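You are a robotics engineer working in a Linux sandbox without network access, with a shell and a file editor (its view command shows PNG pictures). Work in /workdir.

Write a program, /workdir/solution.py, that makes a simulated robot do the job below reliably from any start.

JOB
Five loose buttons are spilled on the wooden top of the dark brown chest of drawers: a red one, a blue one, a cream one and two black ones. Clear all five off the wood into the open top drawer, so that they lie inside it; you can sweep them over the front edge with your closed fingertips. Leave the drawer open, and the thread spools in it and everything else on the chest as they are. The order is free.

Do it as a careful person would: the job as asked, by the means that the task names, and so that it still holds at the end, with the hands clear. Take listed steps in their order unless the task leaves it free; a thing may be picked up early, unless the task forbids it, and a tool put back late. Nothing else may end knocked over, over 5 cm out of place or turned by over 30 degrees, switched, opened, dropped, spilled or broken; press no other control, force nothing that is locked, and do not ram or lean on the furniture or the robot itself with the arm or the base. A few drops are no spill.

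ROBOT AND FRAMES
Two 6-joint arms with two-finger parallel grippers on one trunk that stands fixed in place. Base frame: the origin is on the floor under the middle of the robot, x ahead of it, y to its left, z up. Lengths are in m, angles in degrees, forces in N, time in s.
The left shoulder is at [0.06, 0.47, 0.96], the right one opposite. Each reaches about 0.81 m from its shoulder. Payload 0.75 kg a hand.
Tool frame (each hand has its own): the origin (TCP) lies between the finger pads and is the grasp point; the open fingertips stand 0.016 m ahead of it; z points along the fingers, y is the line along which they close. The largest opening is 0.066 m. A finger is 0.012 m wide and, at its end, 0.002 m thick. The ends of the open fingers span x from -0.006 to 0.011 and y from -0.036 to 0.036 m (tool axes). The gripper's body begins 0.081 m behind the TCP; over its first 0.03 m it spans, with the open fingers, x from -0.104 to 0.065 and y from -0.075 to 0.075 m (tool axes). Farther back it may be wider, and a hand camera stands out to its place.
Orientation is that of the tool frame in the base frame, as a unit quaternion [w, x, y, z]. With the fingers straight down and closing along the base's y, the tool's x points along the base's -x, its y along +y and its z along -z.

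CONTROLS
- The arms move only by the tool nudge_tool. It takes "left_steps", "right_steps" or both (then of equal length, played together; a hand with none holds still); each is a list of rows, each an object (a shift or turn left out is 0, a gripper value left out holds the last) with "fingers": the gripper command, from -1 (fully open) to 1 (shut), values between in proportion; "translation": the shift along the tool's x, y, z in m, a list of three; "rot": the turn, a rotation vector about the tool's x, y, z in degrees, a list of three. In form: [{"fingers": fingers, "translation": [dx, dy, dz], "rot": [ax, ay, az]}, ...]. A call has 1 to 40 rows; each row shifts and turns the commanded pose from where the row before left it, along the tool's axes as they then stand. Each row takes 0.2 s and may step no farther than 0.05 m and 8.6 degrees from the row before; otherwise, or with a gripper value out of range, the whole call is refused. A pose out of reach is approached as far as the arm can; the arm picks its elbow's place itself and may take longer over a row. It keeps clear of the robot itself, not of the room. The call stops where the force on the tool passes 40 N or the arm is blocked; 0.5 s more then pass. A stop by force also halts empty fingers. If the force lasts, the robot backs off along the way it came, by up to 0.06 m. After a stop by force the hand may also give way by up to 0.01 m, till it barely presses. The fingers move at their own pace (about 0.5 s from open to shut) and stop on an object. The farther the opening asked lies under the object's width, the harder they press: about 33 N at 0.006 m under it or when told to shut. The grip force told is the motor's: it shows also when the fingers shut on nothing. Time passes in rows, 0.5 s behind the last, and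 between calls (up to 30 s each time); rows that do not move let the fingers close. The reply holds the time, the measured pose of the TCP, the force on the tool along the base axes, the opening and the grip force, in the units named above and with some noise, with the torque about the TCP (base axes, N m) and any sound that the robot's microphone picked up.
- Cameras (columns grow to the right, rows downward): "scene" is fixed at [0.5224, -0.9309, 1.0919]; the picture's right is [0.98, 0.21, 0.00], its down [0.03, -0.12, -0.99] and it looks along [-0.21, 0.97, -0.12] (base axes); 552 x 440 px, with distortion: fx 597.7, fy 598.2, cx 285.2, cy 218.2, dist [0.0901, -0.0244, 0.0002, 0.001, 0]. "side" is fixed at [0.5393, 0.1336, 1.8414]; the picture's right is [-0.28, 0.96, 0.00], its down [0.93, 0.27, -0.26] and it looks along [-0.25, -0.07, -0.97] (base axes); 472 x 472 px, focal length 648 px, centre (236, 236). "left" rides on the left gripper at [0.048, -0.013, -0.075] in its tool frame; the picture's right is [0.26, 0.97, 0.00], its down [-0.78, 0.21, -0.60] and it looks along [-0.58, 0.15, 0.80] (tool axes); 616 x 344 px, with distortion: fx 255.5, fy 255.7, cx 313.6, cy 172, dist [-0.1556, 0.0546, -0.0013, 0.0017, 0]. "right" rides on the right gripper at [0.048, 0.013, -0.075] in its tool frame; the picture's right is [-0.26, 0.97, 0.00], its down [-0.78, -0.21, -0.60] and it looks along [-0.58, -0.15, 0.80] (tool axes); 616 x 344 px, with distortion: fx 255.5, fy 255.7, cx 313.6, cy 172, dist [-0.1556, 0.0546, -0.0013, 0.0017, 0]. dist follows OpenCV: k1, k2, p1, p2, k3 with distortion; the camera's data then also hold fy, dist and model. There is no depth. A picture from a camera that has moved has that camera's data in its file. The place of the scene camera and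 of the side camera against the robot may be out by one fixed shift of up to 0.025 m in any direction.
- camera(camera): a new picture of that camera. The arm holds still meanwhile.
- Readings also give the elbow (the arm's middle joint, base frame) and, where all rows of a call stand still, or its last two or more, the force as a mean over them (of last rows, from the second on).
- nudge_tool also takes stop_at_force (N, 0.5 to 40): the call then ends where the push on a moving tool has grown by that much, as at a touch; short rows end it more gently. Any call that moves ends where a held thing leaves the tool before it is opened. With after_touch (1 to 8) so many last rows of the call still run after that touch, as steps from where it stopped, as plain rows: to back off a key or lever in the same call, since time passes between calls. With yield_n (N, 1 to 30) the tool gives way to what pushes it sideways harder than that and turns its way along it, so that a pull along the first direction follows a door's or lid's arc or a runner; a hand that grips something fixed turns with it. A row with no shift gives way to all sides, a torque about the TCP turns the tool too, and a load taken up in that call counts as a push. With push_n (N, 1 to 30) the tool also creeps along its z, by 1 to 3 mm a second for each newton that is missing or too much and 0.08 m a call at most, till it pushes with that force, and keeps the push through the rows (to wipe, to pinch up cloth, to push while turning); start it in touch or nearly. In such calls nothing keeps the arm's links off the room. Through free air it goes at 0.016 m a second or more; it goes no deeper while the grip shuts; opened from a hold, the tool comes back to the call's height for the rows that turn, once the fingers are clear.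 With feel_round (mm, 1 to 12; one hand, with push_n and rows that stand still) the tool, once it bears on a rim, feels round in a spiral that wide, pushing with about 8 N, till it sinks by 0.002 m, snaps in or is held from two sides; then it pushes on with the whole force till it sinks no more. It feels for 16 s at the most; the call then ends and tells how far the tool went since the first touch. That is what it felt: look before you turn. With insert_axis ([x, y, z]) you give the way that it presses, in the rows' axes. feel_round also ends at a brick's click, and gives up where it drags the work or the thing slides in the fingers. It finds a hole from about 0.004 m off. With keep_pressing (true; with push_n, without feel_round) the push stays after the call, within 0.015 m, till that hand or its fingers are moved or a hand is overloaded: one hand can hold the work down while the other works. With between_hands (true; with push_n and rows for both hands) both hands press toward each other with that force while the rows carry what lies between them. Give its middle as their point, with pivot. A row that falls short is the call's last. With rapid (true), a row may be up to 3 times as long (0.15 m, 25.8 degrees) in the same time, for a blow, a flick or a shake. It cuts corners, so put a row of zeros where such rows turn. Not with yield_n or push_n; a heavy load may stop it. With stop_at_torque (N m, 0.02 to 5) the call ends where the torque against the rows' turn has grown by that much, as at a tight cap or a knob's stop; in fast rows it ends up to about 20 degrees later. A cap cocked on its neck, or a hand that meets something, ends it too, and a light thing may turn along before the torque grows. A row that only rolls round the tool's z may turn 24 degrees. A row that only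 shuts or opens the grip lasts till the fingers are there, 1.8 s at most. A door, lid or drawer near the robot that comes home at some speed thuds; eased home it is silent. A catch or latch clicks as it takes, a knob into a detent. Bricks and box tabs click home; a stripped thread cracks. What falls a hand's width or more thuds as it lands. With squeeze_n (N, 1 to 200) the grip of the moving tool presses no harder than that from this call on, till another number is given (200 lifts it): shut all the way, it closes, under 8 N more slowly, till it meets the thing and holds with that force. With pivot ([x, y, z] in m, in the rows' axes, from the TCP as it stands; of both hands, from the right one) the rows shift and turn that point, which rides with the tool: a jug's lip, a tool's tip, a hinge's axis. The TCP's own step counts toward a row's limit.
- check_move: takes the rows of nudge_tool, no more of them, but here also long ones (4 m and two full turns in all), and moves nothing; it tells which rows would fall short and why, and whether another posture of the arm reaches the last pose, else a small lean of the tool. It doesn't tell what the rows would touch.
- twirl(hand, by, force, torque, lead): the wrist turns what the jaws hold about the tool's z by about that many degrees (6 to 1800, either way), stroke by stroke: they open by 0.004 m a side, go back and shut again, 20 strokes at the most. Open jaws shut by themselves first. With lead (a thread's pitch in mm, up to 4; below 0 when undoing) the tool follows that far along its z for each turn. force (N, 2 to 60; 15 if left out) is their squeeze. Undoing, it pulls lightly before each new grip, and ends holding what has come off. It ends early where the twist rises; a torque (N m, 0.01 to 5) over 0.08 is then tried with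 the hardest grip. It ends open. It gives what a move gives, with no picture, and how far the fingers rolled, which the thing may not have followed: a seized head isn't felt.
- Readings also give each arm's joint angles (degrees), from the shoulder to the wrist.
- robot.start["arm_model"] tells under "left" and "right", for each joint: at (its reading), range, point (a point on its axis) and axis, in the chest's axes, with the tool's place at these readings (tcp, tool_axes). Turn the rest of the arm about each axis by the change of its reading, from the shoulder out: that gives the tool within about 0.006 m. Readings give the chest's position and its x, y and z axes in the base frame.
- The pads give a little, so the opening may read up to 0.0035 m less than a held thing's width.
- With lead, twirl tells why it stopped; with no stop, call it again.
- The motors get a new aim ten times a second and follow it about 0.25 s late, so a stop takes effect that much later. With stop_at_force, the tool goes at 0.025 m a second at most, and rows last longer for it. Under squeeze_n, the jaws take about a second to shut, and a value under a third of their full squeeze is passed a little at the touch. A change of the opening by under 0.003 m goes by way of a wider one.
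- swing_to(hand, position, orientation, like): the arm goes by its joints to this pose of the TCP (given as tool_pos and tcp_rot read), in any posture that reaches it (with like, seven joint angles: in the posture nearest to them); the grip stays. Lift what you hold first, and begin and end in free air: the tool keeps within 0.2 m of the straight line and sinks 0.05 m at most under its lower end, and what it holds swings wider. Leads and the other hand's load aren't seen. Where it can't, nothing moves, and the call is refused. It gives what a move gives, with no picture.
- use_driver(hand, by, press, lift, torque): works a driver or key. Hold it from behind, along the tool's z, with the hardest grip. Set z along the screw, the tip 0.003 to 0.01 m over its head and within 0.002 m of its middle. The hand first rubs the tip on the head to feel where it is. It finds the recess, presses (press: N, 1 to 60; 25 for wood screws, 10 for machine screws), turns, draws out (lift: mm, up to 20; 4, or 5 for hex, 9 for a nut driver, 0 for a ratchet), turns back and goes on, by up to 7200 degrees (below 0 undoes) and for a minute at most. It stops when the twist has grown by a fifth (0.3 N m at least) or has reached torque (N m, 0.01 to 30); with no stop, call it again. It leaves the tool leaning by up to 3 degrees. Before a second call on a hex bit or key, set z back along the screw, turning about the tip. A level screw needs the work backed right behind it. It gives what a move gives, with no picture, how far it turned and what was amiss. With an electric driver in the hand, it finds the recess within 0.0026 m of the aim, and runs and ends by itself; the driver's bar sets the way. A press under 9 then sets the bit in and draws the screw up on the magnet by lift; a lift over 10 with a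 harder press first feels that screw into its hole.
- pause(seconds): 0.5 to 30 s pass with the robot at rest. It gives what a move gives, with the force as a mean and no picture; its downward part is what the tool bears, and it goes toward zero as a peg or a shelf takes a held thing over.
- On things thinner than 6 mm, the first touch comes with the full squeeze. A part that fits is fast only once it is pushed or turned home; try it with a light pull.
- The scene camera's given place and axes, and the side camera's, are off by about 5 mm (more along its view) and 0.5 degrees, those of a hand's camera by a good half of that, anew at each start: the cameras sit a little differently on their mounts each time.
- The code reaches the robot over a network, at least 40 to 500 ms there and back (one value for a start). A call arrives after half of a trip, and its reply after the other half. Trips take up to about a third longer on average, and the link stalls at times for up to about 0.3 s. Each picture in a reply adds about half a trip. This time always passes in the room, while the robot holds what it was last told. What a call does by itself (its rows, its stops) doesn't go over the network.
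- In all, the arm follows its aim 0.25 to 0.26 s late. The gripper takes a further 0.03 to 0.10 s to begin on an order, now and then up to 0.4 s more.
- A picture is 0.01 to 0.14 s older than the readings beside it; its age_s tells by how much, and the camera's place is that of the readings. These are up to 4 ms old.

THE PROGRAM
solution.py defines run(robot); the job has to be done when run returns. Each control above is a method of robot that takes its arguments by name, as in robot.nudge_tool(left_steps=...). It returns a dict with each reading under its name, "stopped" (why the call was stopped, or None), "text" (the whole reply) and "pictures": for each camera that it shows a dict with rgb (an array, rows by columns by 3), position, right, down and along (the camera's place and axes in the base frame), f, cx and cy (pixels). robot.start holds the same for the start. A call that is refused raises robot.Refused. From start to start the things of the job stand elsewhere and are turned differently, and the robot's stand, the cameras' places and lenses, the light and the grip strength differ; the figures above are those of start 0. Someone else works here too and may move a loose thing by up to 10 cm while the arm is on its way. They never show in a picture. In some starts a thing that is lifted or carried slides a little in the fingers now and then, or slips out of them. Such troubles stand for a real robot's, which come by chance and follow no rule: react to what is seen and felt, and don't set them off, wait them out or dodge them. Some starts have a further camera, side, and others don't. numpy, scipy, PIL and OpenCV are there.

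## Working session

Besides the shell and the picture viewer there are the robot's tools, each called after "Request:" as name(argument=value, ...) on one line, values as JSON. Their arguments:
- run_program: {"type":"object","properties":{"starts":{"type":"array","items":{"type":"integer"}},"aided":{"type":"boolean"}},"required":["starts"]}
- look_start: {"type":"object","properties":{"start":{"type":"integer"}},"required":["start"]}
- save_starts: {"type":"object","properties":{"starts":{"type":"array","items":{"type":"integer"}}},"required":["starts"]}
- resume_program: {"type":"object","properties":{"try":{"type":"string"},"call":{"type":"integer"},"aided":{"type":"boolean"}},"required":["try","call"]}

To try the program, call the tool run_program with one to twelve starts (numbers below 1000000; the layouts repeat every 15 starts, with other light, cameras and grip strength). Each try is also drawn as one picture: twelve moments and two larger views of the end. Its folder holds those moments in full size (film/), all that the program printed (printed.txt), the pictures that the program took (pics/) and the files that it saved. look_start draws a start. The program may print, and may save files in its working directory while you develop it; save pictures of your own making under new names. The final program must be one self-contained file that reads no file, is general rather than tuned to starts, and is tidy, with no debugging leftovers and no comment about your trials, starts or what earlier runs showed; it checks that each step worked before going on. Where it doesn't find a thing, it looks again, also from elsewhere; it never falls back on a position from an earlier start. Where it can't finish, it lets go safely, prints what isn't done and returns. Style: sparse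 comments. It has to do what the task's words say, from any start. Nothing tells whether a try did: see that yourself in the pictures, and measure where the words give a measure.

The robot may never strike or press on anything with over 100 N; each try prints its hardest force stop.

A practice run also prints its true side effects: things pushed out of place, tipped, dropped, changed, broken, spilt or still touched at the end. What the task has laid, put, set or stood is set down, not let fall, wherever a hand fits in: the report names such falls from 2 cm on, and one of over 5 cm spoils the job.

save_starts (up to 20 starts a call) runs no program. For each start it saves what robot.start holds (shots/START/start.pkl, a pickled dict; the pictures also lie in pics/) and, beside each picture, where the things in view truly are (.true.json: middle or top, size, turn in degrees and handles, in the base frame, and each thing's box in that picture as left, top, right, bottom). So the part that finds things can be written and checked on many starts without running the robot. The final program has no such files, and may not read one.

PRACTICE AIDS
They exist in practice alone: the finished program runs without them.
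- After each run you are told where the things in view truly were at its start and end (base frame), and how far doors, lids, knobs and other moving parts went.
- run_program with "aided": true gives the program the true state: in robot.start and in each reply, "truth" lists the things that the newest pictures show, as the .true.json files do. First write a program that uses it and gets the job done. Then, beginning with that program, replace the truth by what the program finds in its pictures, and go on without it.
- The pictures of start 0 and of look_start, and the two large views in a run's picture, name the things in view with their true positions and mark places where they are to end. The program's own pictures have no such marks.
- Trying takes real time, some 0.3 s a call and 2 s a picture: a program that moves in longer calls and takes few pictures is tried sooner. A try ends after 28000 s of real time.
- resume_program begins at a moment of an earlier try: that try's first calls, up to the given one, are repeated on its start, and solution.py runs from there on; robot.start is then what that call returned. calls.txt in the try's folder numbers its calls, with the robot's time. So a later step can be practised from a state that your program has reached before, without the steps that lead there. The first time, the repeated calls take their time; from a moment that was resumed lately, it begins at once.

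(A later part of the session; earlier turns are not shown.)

Request:
run_program(starts=[1017,1018,1019,1029,1030,1031,20011,345671,777773,90004,500009,654325], aided=false)

```text
start 1017: the program ran to its end; ended at 258 s after 217 calls; force stops 0; side effects: none; picture: runs/020_start1017/film.png
truly, at the start (base frame, m): button middle [0.53, 0.107, 0.862], turned 172.0 degrees; top chest drawer inside top [0.477, 0.1, 0.643], turned -90.0 degrees; button middle [0.485, 0.169, 0.862], turned -66.0 degrees; button middle [0.499, 0.084, 0.862], turned -121.0 degrees; button middle [0.511, 0.219, 0.862], turned -14.0 degrees; button middle [0.526, 0.14, 0.862], turned -146.0 degrees; yellow rag middle [0.543, -0.142, 0.863], its own corners [[0.454, -0.07, 0.863], [0.472, -0.227, 0.863], [0.628, -0.212, 0.866], [0.611, -0.056, 0.863]], 100% lying open; kettle switch middle [0.573, 0.313, 0.898], turned to 0.0 degrees (shut 0.0, open 14.0); top chest drawer middle [0.414, 0.1, 0.691], slid to 0.18 (shut 0.0, open 0.343); thread spool middle [0.417, -0.07, 0.665], turned -120.0 degrees; kettle lid middle [0.671, 0.365, 1.075], turned to -0.0 degrees (shut 0.0, open 82.0); lid middle [0.7, -0.02, 0.974], turned -90.0 degrees; thread spool middle [0.507, 0.04, 0.665], turned 78.0 degrees; yerba jar middle [0.7, -0.02, 0.919], turned -90.0 degrees; kettle middle [0.67, 0.337, 0.974], turned -90.0 degrees
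truly, at the end (base frame, m): button middle [0.435, 0.109, 0.644], turned 16.0 degrees; top chest drawer inside top [0.477, 0.1, 0.643], turned -90.0 degrees; button middle [0.444, 0.168, 0.644], turned -118.0 degrees; button middle [0.383, 0.107, 0.644], turned -169.0 degrees; button middle [0.505, 0.198, 0.644], turned -164.0 degrees; button middle [0.412, 0.144, 0.644], turned -142.0 degrees; kettle switch middle [0.573, 0.313, 0.898], turned to 0.0 degrees (shut 0.0, open 14.0); kettle lid middle [0.671, 0.365, 1.075], turned to -0.0 degrees (shut 0.0, open 82.0)
truly, parts that move: kettle switch turns from 0 (shut) to 14 (open) degrees: 0 at the start, 0 to 0 on the way, 0 at the end; top chest drawer slides from 0 (shut) to 343 (open) mm: 180 at the start, 180 to 180 on the way, 180 at the end; kettle lid turns from 0 (shut) to 82 (open) degrees: -0 at the start, -0 to -0 on the way, -0 at the end; desk lamp switch slides from 0 (shut) to 2 (open) mm: -0 at the start, -0 to -0 on the way, -0 at the end
All five buttons are swept into the drawer.

start 1018: the program ran to its end; ended at 477 s after 277 calls; force stops 0; side effects: none; picture: runs/020_start1018/film.png
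truly, at the start (base frame, m): button middle [0.516, -0.15, 0.862], turned 109.0 degrees; top chest drawer inside top [0.427, -0.15, 0.643], turned -90.0 degrees; button middle [0.603, -0.202, 0.862], turned 76.0 degrees; button middle [0.455, -0.211, 0.862], turned 19.0 degrees; button middle [0.598, -0.112, 0.862], turned -95.0 degrees; button middle [0.491, 0.055, 0.862], turned 85.0 degrees; kettle switch middle [0.523, 0.063, 0.898], turned to 0.0 degrees (shut 0.0, open 14.0); kettle middle [0.62, 0.087, 0.974], turned -90.0 degrees; kettle lid middle [0.621, 0.115, 1.075], turned to -0.0 degrees (shut 0.0, open 82.0); kettle base middle [0.62, 0.118, 0.871], turned -90.0 degrees; thread spool middle [0.387, 0.06, 0.665], turned 95.0 degrees; top chest drawer middle [0.364, -0.15, 0.691], slid to 0.18 (shut 0.0, open 0.343); mug middle [0.68, -0.118, 0.907], turned -90.0 degrees; yellow rag middle [0.493, -0.392, 0.863], its own corners [[0.404, -0.32, 0.863], [0.422, -0.477, 0.863], [0.578, -0.462, 0.866], [0.561, -0.306, 0.863]], 100% lying open; lid middle [0.65, -0.27, 0.974], turned -90.0 degrees; yerba jar middle [0.65, -0.27, 0.919], turned -90.0 degrees
truly, at the end (base frame, m): button middle [0.332, -0.187, 0.644], turned 49.0 degrees; top chest drawer inside top [0.427, -0.15, 0.643], turned -90.0 degrees; button middle [0.391, -0.227, 0.644], turned 30.0 degrees; button middle [0.354, -0.183, 0.644], turned 157.0 degrees; button middle [0.379, -0.077, 0.644], turned -83.0 degrees; button middle [0.318, -0.039, 0.644], turned 82.0 degrees; yellow rag middle [0.493, -0.392, 0.863], its own corners [[0.404, -0.32, 0.863], [0.422, -0.477, 0.863], [0.578, -0.462, 0.866], [0.561, -0.306, 0.863]], 100% lying open
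truly, parts that move: kettle switch turns from 0 (shut) to 14 (open) degrees: 0 at the start, 0 to 0 on the way, 0 at the end; kettle lid turns from 0 (shut) to 82 (open) degrees: -0 at the start, -0 to -0 on the way, -0 at the end; top chest drawer slides from 0 (shut) to 343 (open) mm: 180 at the start, 180 to 180 on the way, 180 at the end
All five buttons are swept into the drawer.

start 1019: the program ran to its end; ended at 303 s after 201 calls; force stops 0; side effects: none; picture: runs/020_start1019/film.png
truly, at the start (base frame, m): button middle [0.408, 0.078, 0.862], turned -126.0 degrees; top chest drawer inside top [0.427, 0.1, 0.643], turned -90.0 degrees; button middle [0.429, 0.025, 0.862], turned 116.0 degrees; button middle [0.408, 0.194, 0.862], turned 77.0 degrees; button middle [0.51, 0.206, 0.862], turned 161.0 degrees; button middle [0.477, 0.326, 0.862], turned 129.0 degrees; yellow rag middle [0.493, -0.142, 0.863], its own corners [[0.404, -0.07, 0.863], [0.422, -0.227, 0.863], [0.578, -0.212, 0.866], [0.561, -0.056, 0.863]], 100% lying open; kettle switch middle [0.524, 0.312, 0.898], turned to 0.0 degrees (shut 0.0, open 14.0); kettle lid middle [0.621, 0.364, 1.075], turned to -0.0 degrees (shut 0.0, open 82.0); top chest drawer middle [0.364, 0.1, 0.691], slid to 0.18 (shut 0.0, open 0.343); lid middle [0.65, -0.02, 0.974], turned -90.0 degrees; thread spool middle [0.367, -0.07, 0.665], turned -120.0 degrees; yerba jar middle [0.65, -0.02, 0.919], turned -90.0 degrees; kettle middle [0.62, 0.336, 0.974], turned -90.0 degrees; thread spool middle [0.457, 0.04, 0.665], turned 78.0 degrees; mug middle [0.68, 0.132, 0.907], turned -90.0 degrees
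truly, at the end (base frame, m): button middle [0.287, 0.073, 0.644], turned -114.0 degrees; top chest drawer inside top [0.427, 0.1, 0.643], turned -90.0 degrees; button middle [0.299, 0.036, 0.644], turned 67.0 degrees; button middle [0.272, 0.198, 0.644], turned 97.0 degrees; button middle [0.302, 0.155, 0.644], turned 44.0 degrees; button middle [0.293, 0.386, 0.644], turned 128.0 degrees; kettle switch middle [0.524, 0.312, 0.898], turned to 0.0 degrees (shut 0.0, open 14.0); kettle lid middle [0.621, 0.364, 1.075], turned to -0.0 degrees (shut 0.0, open 82.0); kettle middle [0.62, 0.336, 0.974], turned -90.0 degrees; kettle base middle [0.62, 0.368, 0.871], turned -90.0 degrees
truly, parts that move: kettle switch turns from 0 (shut) to 14 (open) degrees: 0 at the start, 0 to 0 on the way, 0 at the end; kettle lid turns from 0 (shut) to 82 (open) degrees: -0 at the start, -0 to -0 on the way, -0 at the end; top chest drawer slides from 0 (shut) to 343 (open) mm: 180 at the start, 180 to 180 on the way, 180 at the end; desk lamp switch slides from 0 (shut) to 2 (open) mm: -0 at the start, -0 to -0 on the way, -0 at the end
All five buttons are swept into the drawer.

start 1029: the program ran to its end; ended at 358 s after 253 calls; force stops 0; side effects: none; picture: runs/020_start1029/film.png
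truly, at the start (base frame, m): button middle [0.559, -0.054, 0.862], turned -91.0 degrees; top chest drawer inside top [0.427, 0.05, 0.643], turned -90.0 degrees; button middle [0.534, 0.139, 0.862], turned 51.0 degrees; button middle [0.527, 0.019, 0.862], turned -173.0 degrees; button middle [0.451, 0.159, 0.862], turned 47.0 degrees; button middle [0.485, 0.11, 0.862], turned -1.0 degrees; yellow rag middle [0.493, -0.192, 0.863], its own corners [[0.404, -0.12, 0.863], [0.422, -0.277, 0.863], [0.578, -0.262, 0.866], [0.561, -0.106, 0.863]], 100% lying open; kettle switch middle [0.523, 0.263, 0.898], turned to 0.0 degrees (shut 0.0, open 14.0); kettle lid middle [0.621, 0.315, 1.075], turned to -0.0 degrees (shut 0.0, open 82.0); lid middle [0.65, -0.07, 0.974], turned -90.0 degrees; kettle middle [0.62, 0.287, 0.974], turned -90.0 degrees; yerba jar middle [0.65, -0.07, 0.919], turned -90.0 degrees; thread spool middle [0.367, -0.12, 0.665], turned -120.0 degrees; top chest drawer middle [0.364, 0.05, 0.691], slid to 0.18 (shut 0.0, open 0.343); kettle base middle [0.62, 0.318, 0.871], turned -90.0 degrees; thread spool middle [0.457, -0.01, 0.665], turned 78.0 degrees
truly, at the end (base frame, m): button middle [0.532, 0.017, 0.644], turned -88.0 degrees; top chest drawer inside top [0.427, 0.05, 0.643], turned -90.0 degrees; button middle [0.272, 0.062, 0.646], turned 82.0 degrees; button middle [0.387, 0.031, 0.644], turned -167.0 degrees; button middle [0.354, 0.063, 0.644], turned 51.0 degrees; button middle [0.288, 0.05, 0.644], turned 176.0 degrees; kettle switch middle [0.523, 0.263, 0.898], turned to 0.0 degrees (shut 0.0, open 14.0); kettle lid middle [0.621, 0.315, 1.075], turned to -0.0 degrees (shut 0.0, open 82.0); kettle middle [0.62, 0.287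, 0.974], turned -90.0 degrees; yellow rag middle [0.493, -0.192, 0.863], its own corners [[0.404, -0.12, 0.863], [0.422, -0.277, 0.863], [0.578, -0.262, 0.866], [0.561, -0.106, 0.863]], 100% lying open; kettle base middle [0.62, 0.318, 0.871], turned -90.0 degrees
truly, parts that move: kettle switch turns from 0 (shut) to 14 (open) degrees: 0 at the start, 0 to 0 on the way, 0 at the end; kettle lid turns from 0 (shut) to 82 (open) degrees: -0 at the start, -0 to -0 on the way, -0 at the end; top chest drawer slides from 0 (shut) to 343 (open) mm: 180 at the start, 180 to 180 on the way, 180 at the end; desk lamp switch slides from 0 (shut) to 2 (open) mm: -0 at the start, -0 to -0 on the way, -0 at the end
All five buttons are swept into the drawer.

start 1030: the program ran to its end; ended at 295 s after 218 calls; force stops 0; side effects: none; picture: runs/020_start1030/film.png
truly, at the start (base frame, m): button middle [0.509, -0.015, 0.862], turned -176.0 degrees; top chest drawer inside top [0.427, 0.1, 0.643], turned -90.0 degrees; button middle [0.403, 0.013, 0.862], turned 14.0 degrees; button middle [0.449, 0.212, 0.862], turned 150.0 degrees; button middle [0.466, 0.259, 0.862], turned 176.0 degrees; button middle [0.478, 0.342, 0.862], turned -91.0 degrees; kettle switch middle [0.524, 0.312, 0.898], turned to 0.0 degrees (shut 0.0, open 14.0); kettle lid middle [0.621, 0.364, 1.075], turned to -0.0 degrees (shut 0.0, open 82.0); kettle middle [0.62, 0.336, 0.974], turned -90.0 degrees; kettle base middle [0.62, 0.368, 0.871], turned -90.0 degrees; thread spool middle [0.387, 0.31, 0.665], turned 95.0 degrees; mug middle [0.68, 0.132, 0.907], turned -90.0 degrees; top chest drawer middle [0.364, 0.1, 0.691], slid to 0.18 (shut 0.0, open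 0.343)
truly, at the end (base frame, m): button middle [0.322, 0.057, 0.644], turned -156.0 degrees; top chest drawer inside top [0.427, 0.1, 0.643], turned -90.0 degrees; button middle [0.378, 0.01, 0.644], turned 15.0 degrees; button middle [0.405, 0.166, 0.644], turned 34.0 degrees; button middle [0.348, 0.169, 0.644], turned 159.0 degrees; button middle [0.28, 0.406, 0.644], turned -85.0 degrees; kettle switch middle [0.524, 0.312, 0.898], turned to 0.0 degrees (shut 0.0, open 14.0); kettle lid middle [0.621, 0.364, 1.075], turned to -0.0 degrees (shut 0.0, open 82.0); kettle middle [0.62, 0.336, 0.974], turned -90.0 degrees; kettle base middle [0.62, 0.368, 0.871], turned -90.0 degrees
truly, parts that move: kettle switch turns from 0 (shut) to 14 (open) degrees: 0 at the start, 0 to 0 on the way, 0 at the end; kettle lid turns from 0 (shut) to 82 (open) degrees: -0 at the start, -0 to -0 on the way, -0 at the end; top chest drawer slides from 0 (shut) to 343 (open) mm: 180 at the start, 180 to 180 on the way, 180 at the end; desk lamp switch slides from 0 (shut) to 2 (open) mm: -0 at the start, -0 to -0 on the way, -0 at the end
All five buttons are swept into the drawer.

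start 1031: the simulator could not run this start; take another

start 20011: the program ran to its end; ended at 333 s after 239 calls; force stops 0; side effects: none; picture: runs/020_start20011/film.png
truly, at the start (base frame, m): button middle [0.449, -0.022, 0.862], turned 164.0 degrees; top chest drawer inside top [0.427, 0.05, 0.643], turned -90.0 degrees; button middle [0.474, -0.058, 0.862], turned 13.0 degrees; button middle [0.517, 0.1, 0.862], turned 49.0 degrees; button middle [0.477, 0.0, 0.862], turned -109.0 degrees; button middle [0.478, 0.111, 0.862], turned 128.0 degrees; yellow rag middle [0.493, -0.192, 0.863], its own corners [[0.404, -0.12, 0.863], [0.422, -0.277, 0.863], [0.578, -0.262, 0.866], [0.561, -0.106, 0.863]], 100% lying open; kettle switch middle [0.523, 0.263, 0.898], turned to 0.0 degrees (shut 0.0, open 14.0); kettle lid middle [0.621, 0.315, 1.075], turned to -0.0 degrees (shut 0.0, open 82.0); kettle middle [0.62, 0.287, 0.974], turned -90.0 degrees; lid middle [0.65, -0.07, 0.974], turned -90.0 degrees; yerba jar middle [0.65, -0.07, 0.919], turned -90.0 degrees; thread spool middle [0.367, -0.12, 0.665], turned -120.0 degrees; kettle base middle [0.62, 0.318, 0.871], turned -90.0 degrees; top chest drawer middle [0.364, 0.05, 0.691], slid to 0.18 (shut 0.0, open 0.343); mug middle [0.68, 0.082, 0.907], turned -90.0 degrees
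truly, at the end (base frame, m): button middle [0.383, 0.021, 0.654], turned 80.0 degrees; top chest drawer inside top [0.427, 0.05, 0.643], turned -90.0 degrees; button middle [0.358, 0.017, 0.644], turned -16.0 degrees; button middle [0.351, 0.097, 0.644], turned 43.0 degrees; button middle [0.355, 0.037, 0.646], turned -61.0 degrees; button middle [0.298, 0.103, 0.644], turned 85.0 degrees; kettle switch middle [0.523, 0.263, 0.898], turned to 0.0 degrees (shut 0.0, open 14.0); kettle lid middle [0.621, 0.315, 1.075], turned to -0.0 degrees (shut 0.0, open 82.0); yellow rag middle [0.493, -0.192, 0.863], its own corners [[0.404, -0.12, 0.863], [0.422, -0.277, 0.863], [0.578, -0.262, 0.866], [0.561, -0.106, 0.863]], 100% lying open; kettle middle [0.62, 0.287, 0.974], turned -90.0 degrees
truly, parts that move: kettle switch turns from 0 (shut) to 14 (open) degrees: 0 at the start, 0 to 0 on the way, 0 at the end; kettle lid turns from 0 (shut) to 82 (open) degrees: -0 at the start, -0 to -0 on the way, -0 at the end; top chest drawer slides from 0 (shut) to 343 (open) mm: 180 at the start, 180 to 180 on the way, 180 at the end; desk lamp switch slides from 0 (shut) to 2 (open) mm: -0 at the start, -0 to -0 on the way, -0 at the end
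All five buttons are swept into the drawer.

start 345671: the program ran to its end; ended at 307 s after 245 calls; force stops 0; side effects: none; picture: runs/020_start345671/film.png
truly, at the start (base frame, m): button middle [0.495, 0.019, 0.862], turned -150.0 degrees; top chest drawer inside top [0.427, 0.1, 0.643], turned -90.0 degrees; button middle [0.419, -0.021, 0.862], turned -40.0 degrees; button middle [0.451, 0.184, 0.862], turned -173.0 degrees; button middle [0.608, 0.134, 0.862], turned -79.0 degrees; button middle [0.503, 0.323, 0.862], turned 42.0 degrees; kettle switch middle [0.523, 0.313, 0.898], turned to 0.0 degrees (shut 0.0, open 14.0); yellow rag middle [0.493, -0.142, 0.863], its own corners [[0.404, -0.07, 0.863], [0.422, -0.227, 0.863], [0.578, -0.212, 0.866], [0.561, -0.056, 0.863]], 100% lying open; kettle lid middle [0.621, 0.365, 1.075], turned to -0.0 degrees (shut 0.0, open 82.0); kettle middle [0.62, 0.337, 0.974], turned -90.0 degrees; lid middle [0.65, -0.02, 0.974], turned -90.0 degrees; yerba jar middle [0.65, -0.02, 0.919], turned -90.0 degrees; kettle base middle [0.62, 0.368, 0.871], turned -90.0 degrees; thread spool middle [0.367, -0.07, 0.665], turned -120.0 degrees; top chest drawer middle [0.364, 0.1, 0.691], slid to 0.18 (shut 0.0, open 0.343); mug middle [0.68, 0.132, 0.907], turned -90.0 degrees
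truly, at the end (base frame, m): button middle [0.364, 0.027, 0.644], turned -140.0 degrees; top chest drawer inside top [0.427, 0.1, 0.643], turned -90.0 degrees; button middle [0.284, 0.014, 0.644], turned -35.0 degrees; button middle [0.352, 0.175, 0.654], turned 155.0 degrees; button middle [0.283, 0.131, 0.644], turned -88.0 degrees; button middle [0.272, 0.4, 0.644], turned 159.0 degrees; kettle switch middle [0.523, 0.313, 0.898], turned to 0.0 degrees (shut 0.0, open 14.0); kettle lid middle [0.621, 0.365, 1.075], turned to -0.0 degrees (shut 0.0, open 82.0); kettle middle [0.62, 0.337, 0.974], turned -90.0 degrees; kettle base middle [0.62, 0.368, 0.871], turned -90.0 degrees
truly, parts that move: kettle switch turns from 0 (shut) to 14 (open) degrees: 0 at the start, 0 to 0 on the way, 0 at the end; kettle lid turns from 0 (shut) to 82 (open) degrees: -0 at the start, -0 to -0 on the way, -0 at the end; top chest drawer slides from 0 (shut) to 343 (open) mm: 180 at the start, 180 to 180 on the way, 180 at the end; desk lamp switch slides from 0 (shut) to 2 (open) mm: -0 at the start, -0 to -0 on the way, -0 at the end
All five buttons are swept into the drawer.

start 777773: the program ran to its end; ended at 290 s after 209 calls; force stops 0; side effects: none; picture: runs/020_start777773/film.png
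truly, at the start (base frame, m): button middle [0.431, 0.084, 0.862], turned 26.0 degrees; top chest drawer inside top [0.427, 0.1, 0.643], turned -90.0 degrees; button middle [0.496, -0.02, 0.862], turned -26.0 degrees; button middle [0.536, 0.186, 0.862], turned 25.0 degrees; button middle [0.587, 0.124, 0.862], turned 79.0 degrees; button middle [0.425, 0.219, 0.862], turned -58.0 degrees; yellow rag middle [0.493, -0.142, 0.863], its own corners [[0.404, -0.07, 0.863], [0.422, -0.227, 0.863], [0.578, -0.212, 0.866], [0.561, -0.056, 0.863]], 100% lying open; lid middle [0.65, -0.02, 0.974], turned -90.0 degrees; kettle switch middle [0.523, 0.313, 0.898], turned to 0.0 degrees (shut 0.0, open 14.0); kettle lid middle [0.621, 0.365, 1.075], turned to -0.0 degrees (shut 0.0, open 82.0); yerba jar middle [0.65, -0.02, 0.919], turned -90.0 degrees; thread spool middle [0.367, -0.07, 0.665], turned -120.0 degrees; kettle middle [0.62, 0.337, 0.974], turned -90.0 degrees; top chest drawer middle [0.364, 0.1, 0.691], slid to 0.18 (shut 0.0, open 0.343); thread spool middle [0.457, 0.04, 0.665], turned 78.0 degrees; desk lamp middle [0.651, -0.27, 1.088], turned -90.0 degrees
truly, at the end (base frame, m): button middle [0.382, 0.072, 0.644], turned 150.0 degrees; top chest drawer inside top [0.427, 0.1, 0.643], turned -90.0 degrees; button middle [0.334, 0.056, 0.644], turned -45.0 degrees; button middle [0.411, 0.187, 0.644], turned 49.0 degrees; button middle [0.375, 0.12, 0.644], turned 76.0 degrees; button middle [0.376, 0.22, 0.644], turned -55.0 degrees; kettle switch middle [0.523, 0.313, 0.898], turned to 0.0 degrees (shut 0.0, open 14.0); kettle lid middle [0.621, 0.365, 1.075], turned to -0.0 degrees (shut 0.0, open 82.0); kettle middle [0.62, 0.337, 0.974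], turned -90.0 degrees; kettle base middle [0.62, 0.368, 0.871], turned -90.0 degrees
truly, parts that move: kettle switch turns from 0 (shut) to 14 (open) degrees: 0 at the start, 0 to 0 on the way, 0 at the end; kettle lid turns from 0 (shut) to 82 (open) degrees: -0 at the start, -0 to -0 on the way, -0 at the end; top chest drawer slides from 0 (shut) to 343 (open) mm: 180 at the start, 180 to 180 on the way, 180 at the end; desk lamp switch slides from 0 (shut) to 2 (open) mm: -0 at the start, -0 to -0 on the way, -0 at the end
All five buttons are swept into the drawer.

start 90004: the program ran to its end; ended at 358 s after 255 calls; force stops 0; side effects: none; picture: runs/020_start90004/film.png
truly, at the start (base frame, m): button middle [0.535, -0.029, 0.862], turned 143.0 degrees; top chest drawer inside top [0.427, 0.1, 0.643], turned -90.0 degrees; button middle [0.525, 0.162, 0.862], turned 14.0 degrees; button middle [0.403, 0.226, 0.862], turned 57.0 degrees; button middle [0.491, 0.228, 0.862], turned -85.0 degrees; button middle [0.457, 0.334, 0.862], turned 58.0 degrees; yellow rag middle [0.493, -0.142, 0.863], its own corners [[0.404, -0.07, 0.863], [0.422, -0.227, 0.863], [0.578, -0.212, 0.866], [0.561, -0.056, 0.863]], 100% lying open; kettle switch middle [0.523, 0.313, 0.898], turned to 0.0 degrees (shut 0.0, open 14.0); lid middle [0.65, -0.02, 0.974], turned -90.0 degrees; kettle lid middle [0.621, 0.365, 1.075], turned to -0.0 degrees (shut 0.0, open 82.0); yerba jar middle [0.65, -0.02, 0.919], turned -90.0 degrees; kettle middle [0.62, 0.337, 0.974], turned -90.0 degrees; top chest drawer middle [0.364, 0.1, 0.691], slid to 0.18 (shut 0.0, open 0.343); thread spool middle [0.367, -0.07, 0.665], turned -120.0 degrees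; kettle base middle [0.62, 0.368, 0.871], turned -90.0 degrees; thread spool middle [0.457, 0.04, 0.665], turned 78.0 degrees
truly, at the end (base frame, m): button middle [0.526, 0.066, 0.644], turned 40.0 degrees; top chest drawer inside top [0.427, 0.1, 0.643], turned -90.0 degrees; button middle [0.426, 0.1, 0.644], turned 16.0 degrees; button middle [0.343, 0.126, 0.644], turned 143.0 degrees; button middle [0.52, 0.092, 0.644], turned -8.0 degrees; button middle [0.342, 0.37, 0.644], turned 7.0 degrees; kettle switch middle [0.523, 0.313, 0.898], turned to 0.0 degrees (shut 0.0, open 14.0); kettle lid middle [0.621, 0.365, 1.075], turned to -0.0 degrees (shut 0.0, open 82.0); kettle middle [0.62, 0.337, 0.974], turned -90.0 degrees; kettle base middle [0.62, 0.368, 0.871], turned -90.0 degrees
truly, parts that move: kettle switch turns from 0 (shut) to 14 (open) degrees: 0 at the start, 0 to 0 on the way, 0 at the end; kettle lid turns from 0 (shut) to 82 (open) degrees: -0 at the start, -0 to -0 on the way, -0 at the end; top chest drawer slides from 0 (shut) to 343 (open) mm: 180 at the start, 180 to 180 on the way, 180 at the end; desk lamp switch slides from 0 (shut) to 2 (open) mm: -0 at the start, -0 to -0 on the way, -0 at the end
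All five buttons are swept into the drawer.

start 500009: the program ran to its end; ended at 250 s after 195 calls; force stops 0; side effects: none; picture: runs/020_start500009/film.png
truly, at the start (base frame, m): button middle [0.408, 0.078, 0.862], turned -126.0 degrees; top chest drawer inside top [0.427, 0.1, 0.643], turned -90.0 degrees; button middle [0.429, 0.025, 0.862], turned 116.0 degrees; button middle [0.408, 0.194, 0.862], turned 77.0 degrees; button middle [0.51, 0.206, 0.862], turned 161.0 degrees; button middle [0.477, 0.326, 0.862], turned 129.0 degrees; kettle switch middle [0.524, 0.312, 0.898], turned to 0.0 degrees (shut 0.0, open 14.0); kettle lid middle [0.621, 0.364, 1.075], turned to -0.0 degrees (shut 0.0, open 82.0); yellow rag middle [0.493, -0.142, 0.863], its own corners [[0.404, -0.07, 0.863], [0.422, -0.227, 0.863], [0.578, -0.212, 0.866], [0.561, -0.056, 0.863]], 100% lying open; kettle middle [0.62, 0.336, 0.974], turned -90.0 degrees; kettle base middle [0.62, 0.368, 0.871], turned -90.0 degrees; lid middle [0.65, -0.02, 0.974], turned -90.0 degrees; yerba jar middle [0.65, -0.02, 0.919], turned -90.0 degrees; thread spool middle [0.367, -0.07, 0.665], turned -120.0 degrees; top chest drawer middle [0.364, 0.1, 0.691], slid to 0.18 (shut 0.0, open 0.343); thread spool middle [0.457, 0.04, 0.665], turned 78.0 degrees
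truly, at the end (base frame, m): button middle [0.385, 0.085, 0.644], turned -51.0 degrees; top chest drawer inside top [0.427, 0.1, 0.643], turned -90.0 degrees; button middle [0.39, 0.034, 0.644], turned 108.0 degrees; button middle [0.347, 0.199, 0.644], turned 92.0 degrees; button middle [0.499, 0.189, 0.644], turned 155.0 degrees; button middle [0.365, 0.382, 0.644], turned 49.0 degrees; kettle switch middle [0.524, 0.312, 0.898], turned to 0.0 degrees (shut 0.0, open 14.0); kettle lid middle [0.621, 0.364, 1.075], turned to -0.0 degrees (shut 0.0, open 82.0); kettle middle [0.62, 0.336, 0.974], turned -90.0 degrees; kettle base middle [0.62, 0.368, 0.871], turned -90.0 degrees
truly, parts that move: kettle switch turns from 0 (shut) to 14 (open) degrees: 0 at the start, 0 to 0 on the way, 0 at the end; kettle lid turns from 0 (shut) to 82 (open) degrees: -0 at the start, -0 to -0 on the way, -0 at the end; top chest drawer slides from 0 (shut) to 343 (open) mm: 180 at the start, 180 to 180 on the way, 180 at the end; desk lamp switch slides from 0 (shut) to 2 (open) mm: -0 at the start, -0 to -0 on the way, -0 at the end
All five buttons are swept into the drawer.

start 654325: the program ran to its end; ended at 304 s after 226 calls; force stops 0; side effects: none; picture: runs/020_start654325/film.png
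truly, at the start (base frame, m): button middle [0.509, -0.015, 0.862], turned -176.0 degrees; top chest drawer inside top [0.427, 0.1, 0.643], turned -90.0 degrees; button middle [0.403, 0.013, 0.862], turned 14.0 degrees; button middle [0.449, 0.212, 0.862], turned 150.0 degrees; button middle [0.466, 0.259, 0.862], turned 176.0 degrees; button middle [0.478, 0.342, 0.862], turned -91.0 degrees; kettle switch middle [0.523, 0.313, 0.898], turned to 0.0 degrees (shut 0.0, open 14.0); kettle lid middle [0.621, 0.365, 1.075], turned to -0.0 degrees (shut 0.0, open 82.0); kettle middle [0.62, 0.337, 0.974], turned -90.0 degrees; kettle base middle [0.62, 0.368, 0.871], turned -90.0 degrees; mug middle [0.68, 0.132, 0.907], turned -90.0 degrees
truly, at the end (base frame, m): button middle [0.355, 0.043, 0.644], turned -15.0 degrees; top chest drawer inside top [0.427, 0.1, 0.643], turned -90.0 degrees; button middle [0.322, 0.013, 0.644], turned 11.0 degrees; button middle [0.365, 0.122, 0.644], turned 162.0 degrees; button middle [0.271, 0.175, 0.644], turned -170.0 degrees; button middle [0.36, 0.409, 0.644], turned -81.0 degrees; kettle switch middle [0.523, 0.313, 0.898], turned to 0.0 degrees (shut 0.0, open 14.0); kettle lid middle [0.621, 0.365, 1.075], turned to -0.0 degrees (shut 0.0, open 82.0); kettle middle [0.62, 0.337, 0.974], turned -90.0 degrees; kettle base middle [0.62, 0.368, 0.871], turned -90.0 degrees
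truly, parts that move: kettle switch turns from 0 (shut) to 14 (open) degrees: 0 at the start, 0 to 0 on the way, 0 at the end; kettle lid turns from 0 (shut) to 82 (open) degrees: -0 at the start, -0 to -0 on the way, -0 at the end; top chest drawer slides from 0 (shut) to 343 (open) mm: 180 at the start, 180 to 180 on the way, 180 at the end; desk lamp switch slides from 0 (shut) to 2 (open) mm: -0 at the start, -0 to -0 on the way, -0 at the end
All five buttons are swept into the drawer.
```

```bash
cd /workdir && md5sum solution.py final_v1.py && python3 -m py_compile solution.py && wc -l solution.py && grep -nE "open\(|imread|imwrite|np\.save|np\.load|pickle|truth" solution.py; grep -n "#" solution.py | head -40
```

```text
a06686bbdad7648b446eba533a42180d  solution.py
a06686bbdad7648b446eba533a42180d  final_v1.py
784 solution.py
16:TIP = np.array([0.005, 0.0, 0.016])        # middle of the closed fingers' end, tool frame
17:PLAY = np.radians([0.25, 0.95, 0.5, 0.25, 0.3, 0.25])   # how far friction holds each joint back
21:RADIUS, THICK = 0.011, 0.004               # a button
22:TABLE, SLAB, SPOOL_DEPTH = 0.86, 0.022, 0.175   # about: the top's height, its thickness, the spools below it
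24:BRINK = 0.022                              # a button is drawn to this far from the edge, then pushed over
25:BEHIND = 0.023                             # where the fingertips come down for that push
26:LOOK = 0.04                                # how far they stand off to see a button
28:HIGH_VIEWS = [(0.38, 0.24, 0), (0.23, 0.24, 0), (0.1, 0.22, -15)]       # the left hand's y, height and yaw
29:LOW_VIEWS = [(0.1, -40), (0.1, 0), (0.1, 50), (0.27, 0), (0.52, -55)]   # its y and yaw
30:# a finger's wedge and root as sections: distance from its end, least and greatest x, thickness
39:# ---------------------------------------------------------------- arms
176:# ---------------------------------------------------------------- pictures
315:# ---------------------------------------------------------------- the chest's top
490:# ---------------------------------------------------------------- the job
536:        glancing = np.degrees(np.arccos(axes[:, 0, 2] @ (0.31, 0.0, -0.95)))   # of the camera's ray to the button
550:        # the fingers touch the button's middle, or short of it where there is little room
620:            short = max(height - z - 0.003, min(lag, 0.003), 0)   # a leaning hand creeps ahead as it presses
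655:            if tip[2] < height - THICK / 2:   # slipped off the button
```

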